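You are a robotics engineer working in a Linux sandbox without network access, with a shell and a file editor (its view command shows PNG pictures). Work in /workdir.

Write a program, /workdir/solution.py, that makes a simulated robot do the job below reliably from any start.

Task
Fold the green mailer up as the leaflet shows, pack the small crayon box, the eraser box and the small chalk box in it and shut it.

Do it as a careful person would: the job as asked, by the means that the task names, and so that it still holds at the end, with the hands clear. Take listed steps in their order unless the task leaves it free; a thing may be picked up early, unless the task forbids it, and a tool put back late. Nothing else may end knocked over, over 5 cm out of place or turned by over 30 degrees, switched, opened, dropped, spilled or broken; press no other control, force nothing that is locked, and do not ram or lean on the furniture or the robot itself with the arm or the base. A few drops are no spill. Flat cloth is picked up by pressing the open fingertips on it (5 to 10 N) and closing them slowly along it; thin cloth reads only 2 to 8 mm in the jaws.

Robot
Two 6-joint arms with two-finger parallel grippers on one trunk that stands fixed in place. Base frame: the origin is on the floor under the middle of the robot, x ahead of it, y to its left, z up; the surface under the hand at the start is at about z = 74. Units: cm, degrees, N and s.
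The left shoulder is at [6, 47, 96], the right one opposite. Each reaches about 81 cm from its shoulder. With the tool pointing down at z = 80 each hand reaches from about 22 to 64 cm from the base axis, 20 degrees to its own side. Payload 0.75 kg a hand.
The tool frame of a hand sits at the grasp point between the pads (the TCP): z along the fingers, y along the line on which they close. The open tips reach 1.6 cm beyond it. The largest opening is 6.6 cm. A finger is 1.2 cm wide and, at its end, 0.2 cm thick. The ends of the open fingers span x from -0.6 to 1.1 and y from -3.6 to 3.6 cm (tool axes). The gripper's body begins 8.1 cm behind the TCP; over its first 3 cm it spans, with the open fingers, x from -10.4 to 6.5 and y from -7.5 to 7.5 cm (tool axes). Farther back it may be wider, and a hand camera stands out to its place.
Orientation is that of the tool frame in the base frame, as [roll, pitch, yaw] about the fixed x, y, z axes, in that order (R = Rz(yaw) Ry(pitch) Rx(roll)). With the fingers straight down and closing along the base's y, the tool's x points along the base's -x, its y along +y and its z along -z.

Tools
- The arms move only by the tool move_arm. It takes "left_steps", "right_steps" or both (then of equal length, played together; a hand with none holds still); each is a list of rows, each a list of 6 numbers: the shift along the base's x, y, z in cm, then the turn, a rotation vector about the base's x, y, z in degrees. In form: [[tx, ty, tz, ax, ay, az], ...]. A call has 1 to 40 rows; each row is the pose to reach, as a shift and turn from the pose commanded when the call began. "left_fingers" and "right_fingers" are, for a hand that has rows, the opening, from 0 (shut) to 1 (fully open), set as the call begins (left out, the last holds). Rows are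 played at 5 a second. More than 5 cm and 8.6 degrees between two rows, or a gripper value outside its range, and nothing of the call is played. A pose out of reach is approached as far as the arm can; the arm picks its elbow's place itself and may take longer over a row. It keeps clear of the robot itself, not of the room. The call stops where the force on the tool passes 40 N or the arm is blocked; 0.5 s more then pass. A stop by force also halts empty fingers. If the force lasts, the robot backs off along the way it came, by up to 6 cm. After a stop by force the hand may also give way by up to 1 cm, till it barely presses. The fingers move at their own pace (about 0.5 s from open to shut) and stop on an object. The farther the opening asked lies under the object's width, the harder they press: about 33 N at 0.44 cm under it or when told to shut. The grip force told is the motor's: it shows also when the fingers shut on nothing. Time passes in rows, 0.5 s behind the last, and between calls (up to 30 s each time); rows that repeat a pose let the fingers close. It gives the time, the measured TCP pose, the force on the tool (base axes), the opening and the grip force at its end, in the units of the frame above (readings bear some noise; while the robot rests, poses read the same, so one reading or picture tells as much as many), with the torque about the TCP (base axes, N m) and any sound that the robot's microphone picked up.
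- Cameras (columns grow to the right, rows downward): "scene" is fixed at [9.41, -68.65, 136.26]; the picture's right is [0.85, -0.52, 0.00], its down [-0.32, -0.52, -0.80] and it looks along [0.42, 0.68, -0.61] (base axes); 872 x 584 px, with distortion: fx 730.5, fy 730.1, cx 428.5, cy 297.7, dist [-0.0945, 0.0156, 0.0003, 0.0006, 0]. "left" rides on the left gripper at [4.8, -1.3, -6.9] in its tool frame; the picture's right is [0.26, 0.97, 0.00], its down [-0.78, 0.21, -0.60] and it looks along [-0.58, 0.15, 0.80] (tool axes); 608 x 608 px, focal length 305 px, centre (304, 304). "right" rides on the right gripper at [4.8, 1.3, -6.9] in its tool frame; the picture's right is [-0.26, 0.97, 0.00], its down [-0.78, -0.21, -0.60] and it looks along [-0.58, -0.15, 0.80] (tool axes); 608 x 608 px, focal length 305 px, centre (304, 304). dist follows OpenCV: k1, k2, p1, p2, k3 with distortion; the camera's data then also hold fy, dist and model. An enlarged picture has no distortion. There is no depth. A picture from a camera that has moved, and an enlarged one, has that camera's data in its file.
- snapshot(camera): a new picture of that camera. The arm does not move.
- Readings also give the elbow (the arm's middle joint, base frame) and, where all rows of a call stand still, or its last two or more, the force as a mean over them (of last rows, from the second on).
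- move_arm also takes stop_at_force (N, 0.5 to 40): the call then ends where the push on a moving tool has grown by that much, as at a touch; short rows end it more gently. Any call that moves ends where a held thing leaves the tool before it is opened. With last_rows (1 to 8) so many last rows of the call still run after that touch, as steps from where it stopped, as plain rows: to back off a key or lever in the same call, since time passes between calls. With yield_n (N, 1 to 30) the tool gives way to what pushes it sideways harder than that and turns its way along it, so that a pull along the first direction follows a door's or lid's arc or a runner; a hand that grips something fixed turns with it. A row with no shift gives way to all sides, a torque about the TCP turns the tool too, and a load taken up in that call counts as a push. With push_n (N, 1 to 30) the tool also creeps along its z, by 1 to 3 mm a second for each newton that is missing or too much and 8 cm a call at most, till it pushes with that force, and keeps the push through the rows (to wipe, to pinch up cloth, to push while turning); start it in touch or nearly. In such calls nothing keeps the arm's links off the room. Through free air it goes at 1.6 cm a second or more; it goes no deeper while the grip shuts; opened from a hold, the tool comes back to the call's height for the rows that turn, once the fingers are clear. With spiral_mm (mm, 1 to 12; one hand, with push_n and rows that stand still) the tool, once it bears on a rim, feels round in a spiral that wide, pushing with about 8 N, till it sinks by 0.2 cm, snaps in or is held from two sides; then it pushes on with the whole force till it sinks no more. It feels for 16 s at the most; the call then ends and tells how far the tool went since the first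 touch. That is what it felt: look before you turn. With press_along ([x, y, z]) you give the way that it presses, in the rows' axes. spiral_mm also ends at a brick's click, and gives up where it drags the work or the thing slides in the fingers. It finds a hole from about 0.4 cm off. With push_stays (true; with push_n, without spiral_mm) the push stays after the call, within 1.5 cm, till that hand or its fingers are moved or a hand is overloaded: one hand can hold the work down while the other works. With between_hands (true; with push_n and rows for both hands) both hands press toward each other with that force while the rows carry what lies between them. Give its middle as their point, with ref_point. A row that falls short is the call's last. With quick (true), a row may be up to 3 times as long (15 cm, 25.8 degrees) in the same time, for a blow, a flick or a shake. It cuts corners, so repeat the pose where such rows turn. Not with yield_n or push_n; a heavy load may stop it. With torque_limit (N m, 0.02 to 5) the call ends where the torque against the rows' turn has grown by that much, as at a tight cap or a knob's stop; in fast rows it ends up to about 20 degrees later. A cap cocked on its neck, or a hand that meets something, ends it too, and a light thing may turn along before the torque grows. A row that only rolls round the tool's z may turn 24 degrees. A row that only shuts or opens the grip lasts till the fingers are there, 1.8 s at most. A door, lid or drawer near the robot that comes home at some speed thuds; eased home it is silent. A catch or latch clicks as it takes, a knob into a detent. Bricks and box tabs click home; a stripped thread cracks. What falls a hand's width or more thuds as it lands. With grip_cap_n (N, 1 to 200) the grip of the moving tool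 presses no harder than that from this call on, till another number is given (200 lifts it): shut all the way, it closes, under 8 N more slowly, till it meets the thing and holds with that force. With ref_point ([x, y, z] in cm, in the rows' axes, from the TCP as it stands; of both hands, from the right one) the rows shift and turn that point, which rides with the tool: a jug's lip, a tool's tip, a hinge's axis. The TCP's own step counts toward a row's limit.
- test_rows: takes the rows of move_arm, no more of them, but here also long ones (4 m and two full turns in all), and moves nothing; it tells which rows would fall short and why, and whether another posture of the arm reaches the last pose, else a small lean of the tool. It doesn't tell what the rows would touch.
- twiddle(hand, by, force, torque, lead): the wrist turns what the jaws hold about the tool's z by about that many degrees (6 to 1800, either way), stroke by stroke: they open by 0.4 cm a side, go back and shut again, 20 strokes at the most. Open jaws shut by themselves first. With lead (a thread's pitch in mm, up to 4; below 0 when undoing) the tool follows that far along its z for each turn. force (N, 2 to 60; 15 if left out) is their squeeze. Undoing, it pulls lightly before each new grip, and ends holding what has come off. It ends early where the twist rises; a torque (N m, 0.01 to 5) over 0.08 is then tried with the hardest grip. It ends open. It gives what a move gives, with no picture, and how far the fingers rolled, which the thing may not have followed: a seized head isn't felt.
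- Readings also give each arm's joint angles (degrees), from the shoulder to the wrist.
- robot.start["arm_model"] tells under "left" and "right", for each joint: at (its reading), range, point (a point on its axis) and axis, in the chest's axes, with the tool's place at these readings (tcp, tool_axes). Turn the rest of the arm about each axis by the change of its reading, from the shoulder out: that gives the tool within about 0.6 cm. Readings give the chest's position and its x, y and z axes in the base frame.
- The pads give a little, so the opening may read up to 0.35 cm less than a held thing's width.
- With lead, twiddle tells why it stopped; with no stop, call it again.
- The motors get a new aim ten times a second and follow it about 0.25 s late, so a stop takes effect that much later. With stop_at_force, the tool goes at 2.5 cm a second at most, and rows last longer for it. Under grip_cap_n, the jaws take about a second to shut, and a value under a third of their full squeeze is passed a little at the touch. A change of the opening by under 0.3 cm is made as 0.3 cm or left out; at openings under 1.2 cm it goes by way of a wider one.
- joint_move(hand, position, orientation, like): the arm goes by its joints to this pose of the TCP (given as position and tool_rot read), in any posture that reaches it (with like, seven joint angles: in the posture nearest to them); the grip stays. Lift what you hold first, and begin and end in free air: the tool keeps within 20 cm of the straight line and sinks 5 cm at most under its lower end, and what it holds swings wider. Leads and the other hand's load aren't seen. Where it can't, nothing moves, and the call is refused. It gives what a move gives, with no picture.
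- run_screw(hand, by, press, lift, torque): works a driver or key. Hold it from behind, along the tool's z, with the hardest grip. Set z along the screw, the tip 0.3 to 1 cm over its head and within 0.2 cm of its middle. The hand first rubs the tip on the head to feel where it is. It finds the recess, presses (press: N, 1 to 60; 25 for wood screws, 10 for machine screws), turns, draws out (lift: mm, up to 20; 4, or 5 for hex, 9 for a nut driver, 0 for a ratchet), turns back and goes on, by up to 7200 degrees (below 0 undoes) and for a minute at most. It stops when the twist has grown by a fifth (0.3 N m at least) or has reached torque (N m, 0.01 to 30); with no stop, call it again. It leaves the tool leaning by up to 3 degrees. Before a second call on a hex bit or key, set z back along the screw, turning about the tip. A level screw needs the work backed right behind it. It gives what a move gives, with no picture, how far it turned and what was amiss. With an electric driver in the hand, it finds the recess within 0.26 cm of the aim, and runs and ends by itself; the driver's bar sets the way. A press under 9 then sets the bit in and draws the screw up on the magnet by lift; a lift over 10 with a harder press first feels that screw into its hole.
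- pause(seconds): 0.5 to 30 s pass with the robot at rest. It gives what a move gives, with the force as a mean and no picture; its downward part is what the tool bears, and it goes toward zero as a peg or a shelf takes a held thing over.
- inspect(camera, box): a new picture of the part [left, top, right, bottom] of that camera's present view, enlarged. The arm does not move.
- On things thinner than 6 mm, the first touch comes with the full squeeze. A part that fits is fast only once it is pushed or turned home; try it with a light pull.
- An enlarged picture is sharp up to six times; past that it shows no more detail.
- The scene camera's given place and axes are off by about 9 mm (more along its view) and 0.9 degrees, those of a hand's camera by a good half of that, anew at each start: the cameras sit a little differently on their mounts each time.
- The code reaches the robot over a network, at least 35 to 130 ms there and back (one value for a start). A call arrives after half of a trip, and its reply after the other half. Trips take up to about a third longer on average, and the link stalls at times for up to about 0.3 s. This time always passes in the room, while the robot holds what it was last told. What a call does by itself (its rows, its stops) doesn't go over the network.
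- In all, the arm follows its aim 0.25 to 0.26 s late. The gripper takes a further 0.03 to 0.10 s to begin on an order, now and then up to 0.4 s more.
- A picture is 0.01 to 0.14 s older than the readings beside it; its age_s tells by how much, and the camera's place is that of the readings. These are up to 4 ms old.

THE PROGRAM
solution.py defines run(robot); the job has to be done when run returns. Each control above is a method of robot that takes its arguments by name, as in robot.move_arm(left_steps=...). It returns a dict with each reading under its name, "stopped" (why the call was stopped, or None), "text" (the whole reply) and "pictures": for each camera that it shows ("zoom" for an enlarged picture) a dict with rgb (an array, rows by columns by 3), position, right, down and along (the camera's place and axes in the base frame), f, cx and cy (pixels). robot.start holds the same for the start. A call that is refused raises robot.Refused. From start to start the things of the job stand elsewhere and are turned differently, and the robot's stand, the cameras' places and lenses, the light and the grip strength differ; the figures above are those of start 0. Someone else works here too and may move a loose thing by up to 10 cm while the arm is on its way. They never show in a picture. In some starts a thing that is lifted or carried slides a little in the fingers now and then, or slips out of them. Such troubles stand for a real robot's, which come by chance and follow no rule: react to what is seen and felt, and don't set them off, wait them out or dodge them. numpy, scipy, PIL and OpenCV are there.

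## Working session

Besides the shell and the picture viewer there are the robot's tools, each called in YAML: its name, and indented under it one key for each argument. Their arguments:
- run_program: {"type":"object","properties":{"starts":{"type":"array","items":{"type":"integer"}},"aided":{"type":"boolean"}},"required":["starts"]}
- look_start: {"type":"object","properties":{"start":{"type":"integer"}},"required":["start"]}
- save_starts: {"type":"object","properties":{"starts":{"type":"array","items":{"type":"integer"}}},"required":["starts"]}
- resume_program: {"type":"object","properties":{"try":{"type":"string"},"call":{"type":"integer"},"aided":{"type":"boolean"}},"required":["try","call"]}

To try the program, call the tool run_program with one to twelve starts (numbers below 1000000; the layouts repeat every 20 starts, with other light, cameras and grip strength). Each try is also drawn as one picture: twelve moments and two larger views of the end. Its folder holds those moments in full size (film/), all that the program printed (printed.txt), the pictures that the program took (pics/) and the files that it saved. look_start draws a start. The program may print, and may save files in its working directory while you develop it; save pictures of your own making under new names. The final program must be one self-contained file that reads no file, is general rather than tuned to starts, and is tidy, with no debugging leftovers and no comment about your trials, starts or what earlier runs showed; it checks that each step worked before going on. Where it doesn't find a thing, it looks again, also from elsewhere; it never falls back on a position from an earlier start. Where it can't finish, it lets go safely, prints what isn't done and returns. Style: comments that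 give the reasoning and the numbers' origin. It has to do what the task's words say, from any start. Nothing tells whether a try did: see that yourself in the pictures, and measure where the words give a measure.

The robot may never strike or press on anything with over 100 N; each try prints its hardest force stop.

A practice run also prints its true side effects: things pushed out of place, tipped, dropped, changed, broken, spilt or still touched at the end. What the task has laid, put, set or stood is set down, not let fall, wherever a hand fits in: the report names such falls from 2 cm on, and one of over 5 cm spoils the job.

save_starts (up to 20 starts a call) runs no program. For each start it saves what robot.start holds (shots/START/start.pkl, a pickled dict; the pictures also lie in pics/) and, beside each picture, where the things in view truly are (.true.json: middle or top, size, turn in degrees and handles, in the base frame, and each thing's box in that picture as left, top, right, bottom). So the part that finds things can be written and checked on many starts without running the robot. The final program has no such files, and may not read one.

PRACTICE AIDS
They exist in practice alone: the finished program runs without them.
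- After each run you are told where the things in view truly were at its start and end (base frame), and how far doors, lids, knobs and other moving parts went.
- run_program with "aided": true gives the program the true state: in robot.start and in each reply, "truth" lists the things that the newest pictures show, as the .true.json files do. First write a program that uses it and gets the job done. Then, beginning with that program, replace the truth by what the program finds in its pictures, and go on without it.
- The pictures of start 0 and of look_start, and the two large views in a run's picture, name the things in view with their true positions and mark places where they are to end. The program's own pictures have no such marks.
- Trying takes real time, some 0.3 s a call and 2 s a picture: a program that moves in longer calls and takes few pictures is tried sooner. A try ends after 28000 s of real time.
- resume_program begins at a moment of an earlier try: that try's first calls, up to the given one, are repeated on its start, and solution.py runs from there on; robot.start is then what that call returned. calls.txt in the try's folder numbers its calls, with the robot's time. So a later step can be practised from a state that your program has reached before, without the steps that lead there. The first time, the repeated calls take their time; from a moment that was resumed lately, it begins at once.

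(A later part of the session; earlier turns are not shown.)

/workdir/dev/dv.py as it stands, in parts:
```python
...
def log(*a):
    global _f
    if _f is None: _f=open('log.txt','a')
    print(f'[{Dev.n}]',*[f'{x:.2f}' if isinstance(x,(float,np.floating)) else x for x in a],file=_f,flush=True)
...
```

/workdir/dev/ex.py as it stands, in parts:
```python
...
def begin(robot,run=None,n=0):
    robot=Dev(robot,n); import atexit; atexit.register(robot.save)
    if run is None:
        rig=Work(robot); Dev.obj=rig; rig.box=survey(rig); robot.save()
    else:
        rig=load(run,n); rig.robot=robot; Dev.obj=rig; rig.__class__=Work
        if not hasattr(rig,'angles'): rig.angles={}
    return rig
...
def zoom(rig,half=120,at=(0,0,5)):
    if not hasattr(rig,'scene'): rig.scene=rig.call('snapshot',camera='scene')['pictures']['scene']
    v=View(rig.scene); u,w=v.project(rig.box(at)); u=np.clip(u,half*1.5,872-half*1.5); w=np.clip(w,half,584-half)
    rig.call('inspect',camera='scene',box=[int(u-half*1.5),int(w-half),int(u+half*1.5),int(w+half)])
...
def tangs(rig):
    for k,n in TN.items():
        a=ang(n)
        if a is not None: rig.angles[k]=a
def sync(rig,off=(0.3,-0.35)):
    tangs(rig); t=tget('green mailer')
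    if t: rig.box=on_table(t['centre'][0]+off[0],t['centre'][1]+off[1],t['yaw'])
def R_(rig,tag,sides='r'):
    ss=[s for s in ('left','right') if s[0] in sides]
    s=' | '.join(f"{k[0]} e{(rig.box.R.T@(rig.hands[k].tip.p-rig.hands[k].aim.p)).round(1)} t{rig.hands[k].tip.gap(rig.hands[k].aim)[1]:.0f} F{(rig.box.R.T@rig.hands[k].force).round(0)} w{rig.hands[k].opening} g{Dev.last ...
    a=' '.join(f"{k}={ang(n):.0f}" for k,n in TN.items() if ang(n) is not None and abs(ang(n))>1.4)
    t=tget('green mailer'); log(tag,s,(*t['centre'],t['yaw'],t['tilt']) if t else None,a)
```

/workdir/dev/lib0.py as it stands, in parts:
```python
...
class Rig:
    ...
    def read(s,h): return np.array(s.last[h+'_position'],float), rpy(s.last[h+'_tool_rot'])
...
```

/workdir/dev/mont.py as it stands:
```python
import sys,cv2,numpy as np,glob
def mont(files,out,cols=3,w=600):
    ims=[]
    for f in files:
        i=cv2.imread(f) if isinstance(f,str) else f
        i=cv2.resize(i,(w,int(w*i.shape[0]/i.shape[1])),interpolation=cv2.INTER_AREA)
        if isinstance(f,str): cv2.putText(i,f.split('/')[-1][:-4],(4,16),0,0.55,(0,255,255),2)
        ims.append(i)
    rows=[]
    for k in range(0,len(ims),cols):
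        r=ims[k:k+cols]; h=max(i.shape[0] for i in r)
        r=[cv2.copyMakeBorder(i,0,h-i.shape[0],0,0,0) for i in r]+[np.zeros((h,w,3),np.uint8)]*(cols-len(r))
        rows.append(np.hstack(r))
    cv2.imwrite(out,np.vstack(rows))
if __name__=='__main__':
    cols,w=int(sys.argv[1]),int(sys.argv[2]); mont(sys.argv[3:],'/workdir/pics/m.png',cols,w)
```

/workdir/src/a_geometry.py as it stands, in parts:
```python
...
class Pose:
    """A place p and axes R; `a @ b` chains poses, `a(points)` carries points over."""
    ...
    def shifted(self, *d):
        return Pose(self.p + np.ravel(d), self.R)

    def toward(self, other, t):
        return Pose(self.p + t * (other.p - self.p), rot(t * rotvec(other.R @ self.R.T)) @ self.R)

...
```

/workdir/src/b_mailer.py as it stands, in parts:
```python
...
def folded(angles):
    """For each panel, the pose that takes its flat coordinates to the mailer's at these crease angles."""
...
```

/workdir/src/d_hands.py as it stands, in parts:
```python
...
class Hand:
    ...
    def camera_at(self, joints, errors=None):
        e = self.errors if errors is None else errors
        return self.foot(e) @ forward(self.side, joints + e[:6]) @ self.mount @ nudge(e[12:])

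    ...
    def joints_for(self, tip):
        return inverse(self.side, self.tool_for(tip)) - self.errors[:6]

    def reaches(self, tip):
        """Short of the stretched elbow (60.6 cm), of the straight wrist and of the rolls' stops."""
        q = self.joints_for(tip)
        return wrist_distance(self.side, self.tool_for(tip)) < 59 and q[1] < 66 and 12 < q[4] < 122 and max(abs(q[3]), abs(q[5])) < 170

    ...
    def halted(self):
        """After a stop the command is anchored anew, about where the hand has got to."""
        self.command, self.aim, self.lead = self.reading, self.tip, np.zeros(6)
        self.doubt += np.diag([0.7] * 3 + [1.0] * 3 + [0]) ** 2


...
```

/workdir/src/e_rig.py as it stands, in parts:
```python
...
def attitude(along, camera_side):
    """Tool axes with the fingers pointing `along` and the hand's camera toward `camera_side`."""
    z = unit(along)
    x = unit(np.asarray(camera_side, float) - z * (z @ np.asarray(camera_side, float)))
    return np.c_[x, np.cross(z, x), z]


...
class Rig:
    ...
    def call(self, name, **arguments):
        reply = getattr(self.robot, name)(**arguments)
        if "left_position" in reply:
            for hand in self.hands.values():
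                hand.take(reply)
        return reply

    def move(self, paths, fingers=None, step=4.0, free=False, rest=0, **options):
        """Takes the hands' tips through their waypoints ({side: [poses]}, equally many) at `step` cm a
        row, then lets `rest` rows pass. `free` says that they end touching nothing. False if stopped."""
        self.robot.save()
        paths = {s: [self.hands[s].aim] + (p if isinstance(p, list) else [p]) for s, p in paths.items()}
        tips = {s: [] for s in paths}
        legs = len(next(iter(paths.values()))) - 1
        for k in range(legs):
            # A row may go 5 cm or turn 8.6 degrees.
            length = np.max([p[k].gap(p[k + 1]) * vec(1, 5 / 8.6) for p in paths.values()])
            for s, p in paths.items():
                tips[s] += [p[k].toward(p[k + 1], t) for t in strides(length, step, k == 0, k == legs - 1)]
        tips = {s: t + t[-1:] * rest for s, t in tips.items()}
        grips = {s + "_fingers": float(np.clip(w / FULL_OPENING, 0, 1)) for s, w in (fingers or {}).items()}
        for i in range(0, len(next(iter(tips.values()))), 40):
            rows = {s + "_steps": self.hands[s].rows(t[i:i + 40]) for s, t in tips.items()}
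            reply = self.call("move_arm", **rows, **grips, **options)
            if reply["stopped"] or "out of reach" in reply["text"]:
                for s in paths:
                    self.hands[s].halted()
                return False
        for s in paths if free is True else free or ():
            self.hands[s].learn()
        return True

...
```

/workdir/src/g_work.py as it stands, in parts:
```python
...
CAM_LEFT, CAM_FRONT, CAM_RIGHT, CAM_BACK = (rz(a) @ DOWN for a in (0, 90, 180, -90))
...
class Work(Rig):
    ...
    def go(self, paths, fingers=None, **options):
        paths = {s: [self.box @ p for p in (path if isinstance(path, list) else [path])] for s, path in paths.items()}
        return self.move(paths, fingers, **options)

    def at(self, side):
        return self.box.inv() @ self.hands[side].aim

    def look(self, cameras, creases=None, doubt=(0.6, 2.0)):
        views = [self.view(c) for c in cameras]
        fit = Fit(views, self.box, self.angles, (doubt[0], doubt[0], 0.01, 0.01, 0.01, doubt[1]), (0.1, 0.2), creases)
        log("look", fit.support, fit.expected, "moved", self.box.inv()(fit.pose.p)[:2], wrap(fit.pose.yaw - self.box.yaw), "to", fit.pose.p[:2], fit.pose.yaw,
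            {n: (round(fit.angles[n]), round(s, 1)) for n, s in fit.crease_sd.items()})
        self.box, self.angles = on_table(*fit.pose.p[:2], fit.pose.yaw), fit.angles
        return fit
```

View /workdir/pics/m.png

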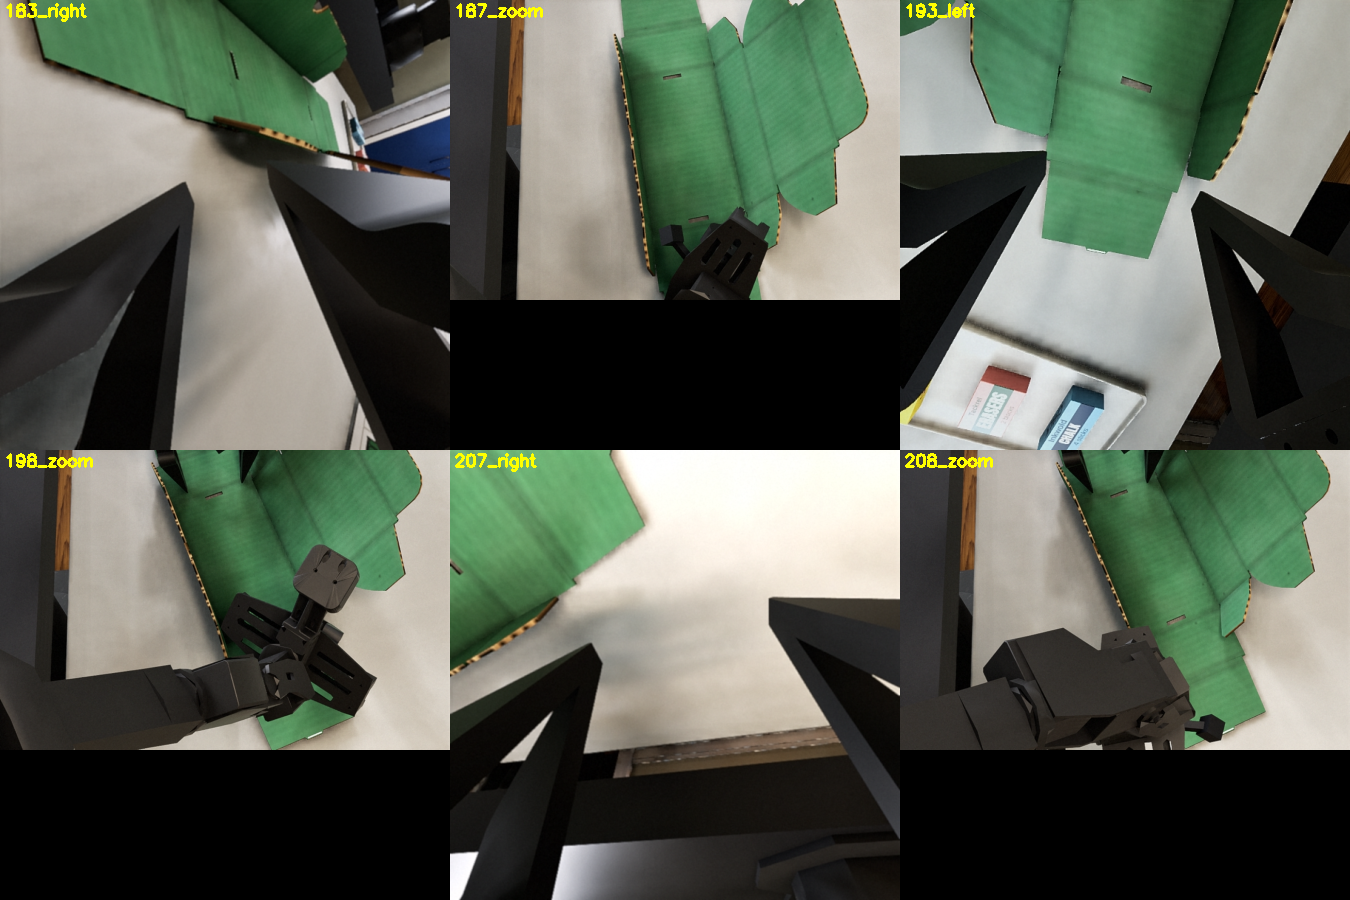

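```bash
cd /workdir; python3 - <<'E'
s=open('src/e_rig.py').read()
s=s.replace('''                for s in paths:
                    self.hands[s].halted()
                return False''','''                for s in SIDE if reply["stopped"] else paths:
                    self.hands[s].halted()
                return False''')
open('src/e_rig.py','w').write(s)
s=open('src/d_hands.py').read()
s=s.replace('''    def reaches(self, tip):''','''    def swing(self, start, goal):
        """Waypoints on the way that the joints take by themselves: it turns the wrist the way that it can."""
        a, b = self.joints_for(start), self.joints_for(goal)
        n = 1 + int(np.abs(b - a).max() / 30)
        return [Pose(start.toward(goal, k / n).p, (self.camera_at(a + (b - a) * k / n) @ self.tip_in_camera).R)
                for k in range(1, n + 1)]

    def reaches(self, tip):''')
open('src/d_hands.py','w').write(s)
s=open('src/g_work.py').read()
s=s.replace('''    def at(self, side):''','''    def swing(self, side, start, goal):
        return [self.box.inv() @ p for p in self.hands[side].swing(self.box @ start, self.box @ goal)]

    def via(self, side, home, goal):
        """Waypoints to `goal` that do all turning at the place `home`."""
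        start = Pose(home, self.at(side).R)
        return [start] + self.swing(side, start, Pose(home, goal.R)) + [goal]

    def at(self, side):''')
open('src/g_work.py','w').write(s)
E
cat > solution.py <<'E'
import sys; sys.path.insert(0,'/workdir/dev')
from ex import *
def earfork(a,e,psi=25,x=11.2,r=2.8,f=1):
    P=folded({'back':a,'earBR':e})['earBR']
    u=vec(cos(psi),sin(psi),0); v=vec(sin(psi),-cos(psi),0)
    return P@Pose((x,5.15+r,0),attitude(-u,f*v))
def run(robot):
    rig=begin(robot,'031',140)
    sync(rig); a=rig.angles['back']=55
    G=lambda a,e: earfork(a,e,47,11.3,3.0,-1)
    pre=G(a,0)@Pose((0,0,-5))
    assert rig.go({'right':rig.via('right',(20,6,10),pre)},free=True); rig.look(['right'],{'back':8,'earBR':10}); R_(rig,'look')
    assert rig.go({'right':G(a,0)},step=2,free=True)
    rig.go({'right':G(a,0)},fingers={'right':0},rest=3); R_(rig,'grip')
    assert rig.go({'right':[G(90,0),G(120,-10),G(142,-22)]}); R_(rig,'over'); zoom(rig)
    rig.call('pause',seconds=6); R_(rig,'held')
    rig.go({'right':[G(120,-10),G(100,0)]})
    rig.go({'right':[G(100,0),G(83,0),G(83,0)@Pose((0,0,-6))]},fingers={'right':3},step=2,free=True); R_(rig,'out')
    rig.angles['back']=82; sync(rig)
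    H=Pose((-14,0,CARD/2),ry(-20)@CAM_RIGHT)
    rig.go({'left':H.shifted(-1,0,8)},fingers={'left':6.6},free=True); rig.look(['left'],{'back':8,'front':8})
    rig.go({'left':H.shifted(0,0,1)},free=True)
    rig.go({'left':H.shifted(0,0,-1.0)},step=1); R_(rig,'hold','l')
    sync(rig)
    lean=ry(40)@CAM_RIGHT
    def push(name,e,yaw):
        s=1 if 'B' in name else -1
        P=folded({**rig.angles,name:e})[name]
        return Pose(P((12.3,s*8.3,-0.5)),rz(yaw)@lean)
    p=push('earBR',-35,0)
    assert rig.go({'right':rig.via('right',(20,4,11),p.shifted(5,0,3))+[p]},fingers={'right':0},free=True); R_(rig,'pre')
    assert rig.go({'right':[push('earBR',e,y) for e,y in ((0,0),(30,0),(60,-10),(90,-25),(115,-35),(138,-45))]},step=1.5); R_(rig,'pushed','lr'); zoom(rig)
    rig.call('pause',seconds=4)
    rig.go({'right':[push('earBR',e,y) for e,y in ((110,-35),(85,-25),(55,-10))]},step=1.5,free=True); R_(rig,'back','lr')
    p=push('earFR',-35,0)
    rig.go({'right':[rig.at('right').shifted(2,0,5),p.shifted(0,0,5),p]},free=True)
    rig.go({'right':[push('earFR',e,y) for e,y in ((0,0),(30,0),(60,-5),(90,-10),(115,-15),(138,-15))]},step=1.5); R_(rig,'pushed','lr')
    rig.call('pause',seconds=4)
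    rig.go({'right':[push('earFR',e,y) for e,y in ((110,-15),(85,-10),(55,-5))]},step=1.5,free=True); R_(rig,'back','lr')
    rig.go({'right':rig.via('right',(19,-2,12),Pose((18.5,-1.5,9),CAM_BACK))},fingers={'right':6.6},free=True)
    log(rig.hands['right'].joints); tangs(rig); rig.look(['right'],{'earBR':10,'earFR':10}); zoom(rig); R_(rig,'end')
E
```

```text
(no output)
```

resume_program:
  try: "runs/031_start2"
  call: 140
  aided: true

```text
start 2: the program ran to its end; ended at 466 s after 25 calls; force stops 0; side effects: kit mailer left side is still touched; picture: runs/032_start2/film.png
truly, at the start (base frame, cm): green mailer middle [34.3, -12.4, 74.1], turned -92.0 degrees; small crayon box middle [48.3, 23.2, 75.2], turned -99.0 degrees; green mailer inside top [34.7, -12.4, 74.3], turned -92.0 degrees; eraser box middle [39.9, 25.0, 75.2], turned -99.0 degrees; small chalk box middle [32.1, 26.8, 75.2], turned -99.0 degrees; green mailer left front ear middle [26.8, -0.9, 74.1], turned to -0.0 degrees (shut 90.0, open 0.0); green mailer front wall middle [26.3, -12.2, 74.1], turned to 0.0 degrees (shut 90.0, open 0.0); green mailer left outer wall middle [34.7, -0.1, 74.1], turned to -0.0 degrees (shut 90.0, open 0.0); green mailer left wall top middle [34.8, 3.1, 74.1], turned to -0.0 degrees (shut 90.0, open 0.0); green mailer left inner wall middle [34.9, 6.2, 74.1], turned to -0.0 degrees (shut 90.0, open 0.0); green mailer left back ear middle [42.6, -1.4, 74.1], turned to 0.0 degrees (shut 90.0, open 0.0); green mailer back wall middle [42.4, -12.6, 74.1], turned to -0.0 degrees (shut 90.0, open 0.0); green mailer right front ear middle [26.1, -23.4, 74.1], turned to -0.0 degrees (shut 90.0, open 0.0); green mailer right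 outer wall middle [34.0, -24.6, 74.1], turned to -0.0 degrees (shut 90.0, open 0.0); supply tray middle [39.9, 25.0, 74.5], turned -102.0 degrees; green mailer right wall top middle [33.9, -27.9, 74.1], turned to -0.0 degrees (shut 90.0, open 0.0)
truly, at the end (base frame, cm): green mailer middle [38.5, -13.4, 74.2], turned -78.0 degrees; small crayon box middle [48.3, 23.2, 75.2], turned -99.0 degrees; green mailer inside top [38.9, -13.3, 74.3], turned -78.0 degrees; eraser box middle [39.9, 25.0, 75.2], turned -99.0 degrees; small chalk box middle [32.1, 26.8, 75.2], turned -99.0 degrees; green mailer left wall top middle [35.3, 1.8, 74.1], turned to 0.7 degrees (shut 90.0, open 0.0); green mailer left outer wall middle [36.0, -1.4, 74.1], turned to 0.0 degrees (shut 90.0, open 0.0); green mailer left inner wall middle [34.7, 4.8, 74.2], turned to -0.0 degrees (shut 90.0, open 0.0); green mailer left front ear middle [30.8, -3.5, 76.9], turned to -4.7 degrees (shut 90.0, open 0.0); green mailer left back ear middle [42.2, -1.1, 76.7], turned to -1.1 degrees (shut 90.0, open 0.0); green mailer right front ear middle [35.7, -25.4, 76.9], turned to 4.9 degrees (shut 90.0, open 0.0); green mailer left lid wing middle [45.2, -1.4, 84.3], turned to 0.2 degrees (shut 90.0, open 0.0); green mailer right inner wall middle [42.3, -31.6, 74.2], turned to 0.8 degrees (shut 90.0, open 0.0); green mailer right wall top middle [41.7, -28.6, 74.2], turned to 1.2 degrees (shut 90.0, open 0.0); green mailer right outer wall middle [41.0, -25.4, 74.2], turned to -0.3 degrees (shut 90.0, open 0.0); green mailer front wall middle [33.2, -14.5, 77.0], turned to 85.9 degrees (shut 90.0, open 0.0)
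truly, parts that move: green mailer left front ear turns from 90 (shut) to 0 (open) degrees: -0 at the start, -4.7 to -0 on the way, -4.7 at the end; green mailer front wall turns from 90 (shut) to 0 (open) degrees: 0 at the start, 0 to 102 on the way, 85.9 at the end; green mailer left outer wall turns from 90 (shut) to 0 (open) degrees: -0 at the start, -0.1 to 0.1 on the way, 0 at the end; green mailer left wall top turns from 90 (shut) to 0 (open) degrees: -0 at the start, -0 to 0.7 on the way, 0.7 at the end; green mailer left inner wall turns from 90 (shut) to 0 (open) degrees: -0 at the start, -0.1 to -0 on the way, -0 at the end; green mailer left back ear turns from 90 (shut) to 0 (open) degrees: 0 at the start, -5.5 to 0.3 on the way, -1.1 at the end; green mailer back wall turns from 90 (shut) to 0 (open) degrees: -0 at the start, -0 to 138.3 on the way, 69 at the end; green mailer right front ear turns from 90 (shut) to 0 (open) degrees: -0 at the start, -4.7 to 5.6 on the way, 4.9 at the end
```

```bash
cd /workdir; dev/lg; d=$(ls -d runs/0* | tail -1); python3 dev/mont.py 3 450 $(ls $d/pics/*.png | tail -6)
```

```text
032_start2
[142] look 61 265 moved [-0.21 -0.97] -2.52 to [36.52 -14.13] -87.52 {'back': (48, np.float64(0.3)), 'earBR': (-1, np.float64(1.2))}
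[142] look r e[0. 0. 0.] t0 F[1. -6. 2.] w2.99 g0 (37.2, -13.9, 74.1, -85.0, 0) earFL=-5 earFR=-5 earBR=3
[144] grip r e[-0. -0. -0.] t0 F[-0. 3. -0.] w0.18 g33 (36.4, -13.6, 74.3, -88.0, 1) back=54 earFL=-5 earFR=-5
[145] over r e[-0. 0.2 0.3] t1 F[1. 1. 3.] w0.2 g33 (35.8, -13.5, 74.4, -88.0, 3) front=85 back=138 earBL=-3 earFR=-5 earBR=-21
[147] held r e[-0.1 0.1 0.2] t1 F[0. 1. 3.] w0.2 g34 (35.7, -13.6, 74.4, -88.0, 2) front=85 back=138 earBL=-6 earFR=-5 earBR=-21
[149] out r e[0. 0. 0.] t0 F[-0. -0. -3.] w2.99 g0 (35.9, -13.6, 74.1, -87.0, 0) earFL=-5 earFR=-5
[151] look 108 135 moved [-0.23 -0.] -0.11 to [36.19 -13.72] -87.11 {'back': (80, np.float64(0.3)), 'front': (88, np.float64(0.4))}
[153] hold l e[0.5 0.2 1.] t1 F[-4. -3. 15.] w6.59 g0 (36.0, -13.9, 74.1, -87.0, 0) earFL=-5
[154] pre r e[0. 0. 0.] t0 F[0. -3. 2.] w0.0 g26 (36.1, -14.0, 74.2, -87.0, 0) earFL=-5
[155] pushed l e[0.5 0.2 1.] t1 F[-4. -2. 14.] w6.59 g0 | r e[0. -0.1 -0.] t0 F[3. -2. 2.] w0.0 g26 (36.1, -14.0, 74.1, -87.0, 0) back=69 earFL=-5 earFR=-5 earBR=128
[158] back l e[0.5 0.2 1.] t1 F[-4. -2. 14.] w6.59 g0 | r e[0. 0. 0.] t0 F[-0. -4. 1.] w0.0 g25 (36.1, -14.0, 74.2, -87.0, 0) earFL=-5 earFR=-5 earBR=74
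[160] pushed l e[0.6 0.4 1.] t2 F[-2. -2. 12.] w6.61 g0 | r e[0.1 -0. -0.1] t0 F[-1. 2. -2.] w0.0 g26 (37.4, -13.7, 74.2, -82.0, 0) front=102 earFL=-5 earFR=5 earBR=74
[162] back l e[0.7 0.4 1.] t2 F[-1. -0. 11.] w6.59 g0 | r e[0. 0. 0.] t0 F[-1. 1. 2.] w0.0 g26 (37.7, -13.7, 74.2, -81.0, 0) front=91 earFL=-5 earFR=6 earBR=74
[163] [25.13 7.61 123.74 2.15 49.36 -157.06]
[164] look 2 106 moved [-0.19 -0.] 0.65 to [36.29 -14.06] -86.35 {'earBR': (0, np.float64(10.0)), 'earFR': (5, np.float64(10.0))}
[165] end r e[0. 0. 0.] t0 F[1. 0. 2.] w6.59 g0 (38.5, -13.4, 74.2, -78.0, 0) front=86 earFL=-5 earFR=5
```

View /workdir/pics/m.png

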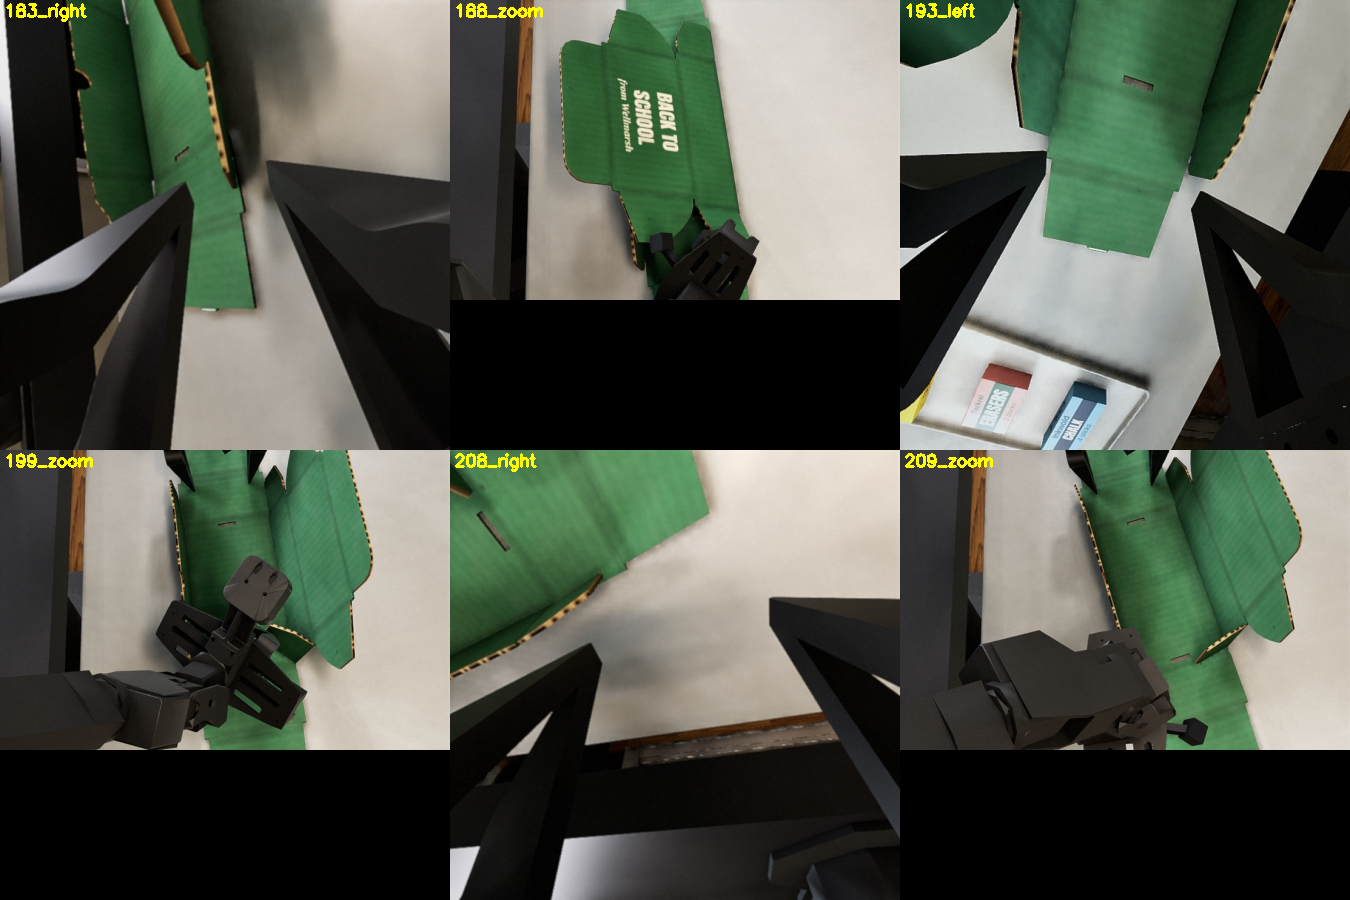

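```bash
cd /workdir; ls; wc -l src/*.py dev/*.py; cat src/a_geometry.py src/b_mailer.py
```

```text
dev
pics
runs
shots
solution.py
src
start0
tab.py
tab2.py
  138 src/a_geometry.py
  100 src/b_mailer.py
  227 src/c_vision.py
  132 src/d_hands.py
   82 src/e_rig.py
   67 src/f_survey.py
   48 src/g_work.py
   19 dev/cal1.py
   33 dev/cal2.py
   11 dev/col.py
   41 dev/dv.py
   38 dev/ex.py
   36 dev/fing.py
   21 dev/fing2.py
   60 dev/fit.py
   31 dev/kin.py
   23 dev/lag.py
   40 dev/lib0.py
   77 dev/model.py
   16 dev/mont.py
   22 dev/rect.py
   36 dev/rect2.py
   78 dev/shape.py
   13 dev/t_find.py
   14 dev/top.py
   27 dev/top2.py
   16 dev/vw.py
 1446 total
import cv2
import numpy as np
from scipy.ndimage import map_coordinates
from scipy.optimize import least_squares

# ----------------------------------------------------------------------------------------------
# Poses (cm, degrees) and the arms' kinematics
# ----------------------------------------------------------------------------------------------

TABLE = 74.0
SIDE = {"left": 1, "right": -1}
OTHER = {"left": "right", "right": "left"}
FULL_OPENING = 6.6


def vec(*x):
    return np.array(x, float)


def unit(v):
    v = np.asarray(v, float)
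    return v / (np.linalg.norm(v) + 1e-12)


def rot(v):
    return cv2.Rodrigues(np.radians(np.asarray(v, float)))[0]


def rotvec(R):
    """Rotation vector in degrees (OpenCV's own rounds small turns to nothing)."""
    v = vec(R[2, 1] - R[1, 2], R[0, 2] - R[2, 0], R[1, 0] - R[0, 1]) / 2
    s, c = np.linalg.norm(v), (np.trace(R) - 1) / 2
    if c < -0.99:
        return np.degrees(cv2.Rodrigues(R)[0].ravel())
    return np.degrees(v * (np.arctan2(s, c) / s if s > 1e-9 else 1.0))


def rx(a):
    return rot([a, 0, 0])


def ry(a):
    return rot([0, a, 0])


def rz(a):
    return rot([0, 0, a])


def wrap(a):
    return (a + 180) % 360 - 180


def sin(a):
    return np.sin(np.radians(a))


def cos(a):
    return np.cos(np.radians(a))


class Pose:
    """A place p and axes R; `a @ b` chains poses, `a(points)` carries points over."""

    def __init__(self, p=(0, 0, 0), R=None):
        self.p = np.array(p, float)
        self.R = np.eye(3) if R is None else R

    def __matmul__(self, other):
        return Pose(self.p + self.R @ other.p, self.R @ other.R)

    def __call__(self, points):
        return np.asarray(points, float) @ self.R.T + self.p

    def inv(self):
        return Pose(-self.R.T @ self.p, self.R.T)

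    def shifted(self, *d):
        return Pose(self.p + np.ravel(d), self.R)

    def toward(self, other, t):
        return Pose(self.p + t * (other.p - self.p), rot(t * rotvec(other.R @ self.R.T)) @ self.R)

    def gap(self, other):
        return np.linalg.norm(other.p - self.p), np.linalg.norm(rotvec(other.R @ self.R.T))

    @property
    def yaw(self):
        return np.degrees(np.arctan2(self.R[1, 0], self.R[0, 0]))


def nudge(x):
    return Pose(x[:3], rot(x[3:6]))


DOWN = np.diag([-1.0, 1.0, -1.0])

# Link lengths and joint ranges are those of robot.start["arm_model"]: the upper arm goes 30 cm up
# and 6 cm ahead, the forearm is 30 cm long, the TCP lies 20 cm beyond the wrist.
UPPER_ARM = vec(6, 0, 30)
FOREARM, HAND = 30.0, 20.0
TOOL_AXES = ry(90)


def shoulder(side):
    return vec(6, 47 * SIDE[side], 96)


def forward(side, q):
    """TCP pose for the six joint angles; the left arm's yaw and roll joints are mirrored."""
    m = -SIDE[side]
    R = rz(m * q[0]) @ ry(q[1])
    p = shoulder(side) + R @ UPPER_ARM
    R = R @ ry(q[2] - 90) @ rx(m * q[3])
    p = p + R[:, 0] * FOREARM
    R = R @ ry(q[4]) @ rx(m * q[5])
    return Pose(p + R[:, 0] * HAND, R @ TOOL_AXES)


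def wrist_distance(side, pose):
    return np.linalg.norm(pose.p - HAND * pose.R[:, 2] - shoulder(side))


def inverse(side, pose):
    """Joint angles for a TCP pose, elbow up and wrist bent downward; stretched if out of reach."""
    m = -SIDE[side]
    w = pose.p - HAND * pose.R[:, 2] - shoulder(side)
    a, d = np.linalg.norm(UPPER_ARM), np.linalg.norm(w)
    crank = np.degrees(np.arctan2(UPPER_ARM[0], UPPER_ARM[2]))
    at_shoulder = np.degrees(np.arccos(np.clip((a * a + d * d - FOREARM ** 2) / (2 * a * d), -1, 1)))
    at_elbow = np.degrees(np.arccos(np.clip((a * a + FOREARM ** 2 - d * d) / (2 * a * FOREARM), -1, 1)))
    q0 = np.degrees(np.arctan2(w[1], w[0]))
    q1 = 90 - np.degrees(np.arctan2(w[2], np.hypot(w[0], w[1]))) - at_shoulder - crank
    q2 = 180 - at_elbow + crank
    W = (rz(q0) @ ry(q1 + q2 - 90)).T @ pose.R @ TOOL_AXES.T
    q3, q4, q5 = np.degrees([np.arctan2(W[1, 0], -W[2, 0]), np.arccos(np.clip(W[0, 0], -1, 1)),
                             np.arctan2(W[0, 1], W[0, 2])])
    return vec(m * q0, q1, q2, m * q3, q4, m * q5)
from a_geometry import *

# ----------------------------------------------------------------------------------------------
# The mailer: rigid panels on creases
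# ----------------------------------------------------------------------------------------------
# The die cut was measured on rectified pictures of the flat blank. Mailer axes: origin in the
# middle of the bottom, x to the right, y toward the lid, z up. L and R are the sides x < 0, x > 0.

CARD = 0.28


def die_cut():
    panels = {}

    def add(name, parent, pivot, axis, outline):
        a = np.array(outline, float)
        if np.sum(a[:, 0] * np.roll(a[:, 1], -1) - a[:, 1] * np.roll(a[:, 0], -1)) < 0:
            a = a[::-1]
        panels[name] = dict(parent=parent, pivot=vec(*pivot, 0), axis=vec(*axis, 0), outline=a)

    def both(half):
        return half + [(-x, y) for x, y in half[::-1] if x]

    add("bottom", None, (0, 0), (1, 0), both([(9.3, -5.15), (9.3, 5.15)]))
    add("front", "bottom", (0, -5.15), (-1, 0),
        both([(0, -9.78), (0.6, -9.93), (1.0, -10.35), (1.12, -10.84), (9.0, -10.84), (9.0, -5.15)]))
    add("back", "bottom", (0, 5.15), (1, 0), both([(9.0, 5.15), (9.0, 10.96)]))
    add("lid", "back", (0, 10.96), (1, 0), both([(8.26, 10.96), (8.26, 20.93)]))
    add("tuck", "lid", (0, 20.93), (1, 0),
        both([(7.78, 20.93), (7.78, 23.9), (7.62, 24.7), (7.2, 25.38), (6.48, 25.9), (5.65, 26.07)]))
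    ear = [(9.0, 5.47), (13.33, 5.47), (13.73, 5.9), (13.73, 9.08), (11.27, 10.52), (9.0, 10.66)]
    wing = [(8.26, 11.24), (9.0, 11.33), (9.82, 11.67), (10.56, 12.18), (11.51, 13.11), (12.56, 14.51),
            (13.14, 15.47), (13.14, 18.5), (8.26, 20.25)]
    for end, s in (("L", -1), ("R", 1)):
        for name, parent, outline in (
                ("earF", "front", [(x, -y) for x, y in ear]),
                ("earB", "back", ear),
                ("outer", "bottom", [(9.3, -5.15), (10, -5.27), (15.14, -5.27), (15.14, 5.27), (10, 5.27), (9.3, 5.15)]),
                ("top", "outer" + end, [(15.14, -4.85), (15.81, -4.83), (15.81, 4.83), (15.14, 4.85)]),
                ("inner", "top" + end, [(15.81, -4.83), (21.35, -4.54), (21.35, 4.54), (15.81, 4.83)]),
                ("wing", "lid", wing)):
            add(name + end, parent, (s * outline[0][0], 0), (0, -s), [(s * x, y) for x, y in outline])
    return panels


PANELS = die_cut()
NAMES = list(PANELS)


def folded(angles):
    """For each panel, the pose that takes its flat coordinates to the mailer's at these crease angles."""
    poses = {}
    for name, panel in PANELS.items():
        R = rot(panel["axis"] * angles.get(name, 0.0))
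        turn = Pose(panel["pivot"] - R @ panel["pivot"], R)
        poses[name] = poses[panel["parent"]] @ turn if panel["parent"] else turn
    return poses


def within(outline, xy):
    x, y = xy[:, :1], xy[:, 1:2]
    a, b = outline, np.roll(outline, -1, 0)
    crossing = (b[:, 0] - a[:, 0]) * (y - a[:, 1]) / (b[:, 1] - a[:, 1] + 1e-12) + a[:, 0]
    return (((a[:, 1] > y) != (b[:, 1] > y)) & (x < crossing)).sum(1) % 2 == 1


def ray_hits(poses, eye, rays):
    """How far along each ray (1 = its end) each panel is met; inf where it is missed."""
    hits = np.full((len(rays), len(NAMES)), np.inf)
    for i, name in enumerate(NAMES):
        o, d = poses[name].inv()(eye), rays @ poses[name].R
        s = -o[2] / np.where(np.abs(d[:, 2]) < 1e-9, 1e-9, d[:, 2])
        met = (s > 0) & within(PANELS[name]["outline"], o[:2] + s[:, None] * d[:, :2])
        hits[met, i] = s[met]
    return hits


def edge_samples(step):
    """Rows of (panel number, x, y, direction) along all panel edges."""
    rows = []
    for i, name in enumerate(NAMES):
        a = PANELS[name]["outline"]
        for p, q in zip(a, np.roll(a, -1, 0)):
            n = int(round(np.linalg.norm(q - p) / step))
            rows += [[i, *(p + (q - p) * (k + 0.5) / n), *unit(q - p)] for k in range(n)]
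    return np.array(rows)


def carried_by():
    """[i, j] is true where crease j moves panel i."""
    table = np.zeros((len(NAMES), len(NAMES)), bool)
    for i, name in enumerate(NAMES):
        while PANELS[name]["parent"]:
            table[i, NAMES.index(name)] = True
            name = PANELS[name]["parent"]
    return table


EDGES = edge_samples(0.4)
CARRIED = carried_by()
```

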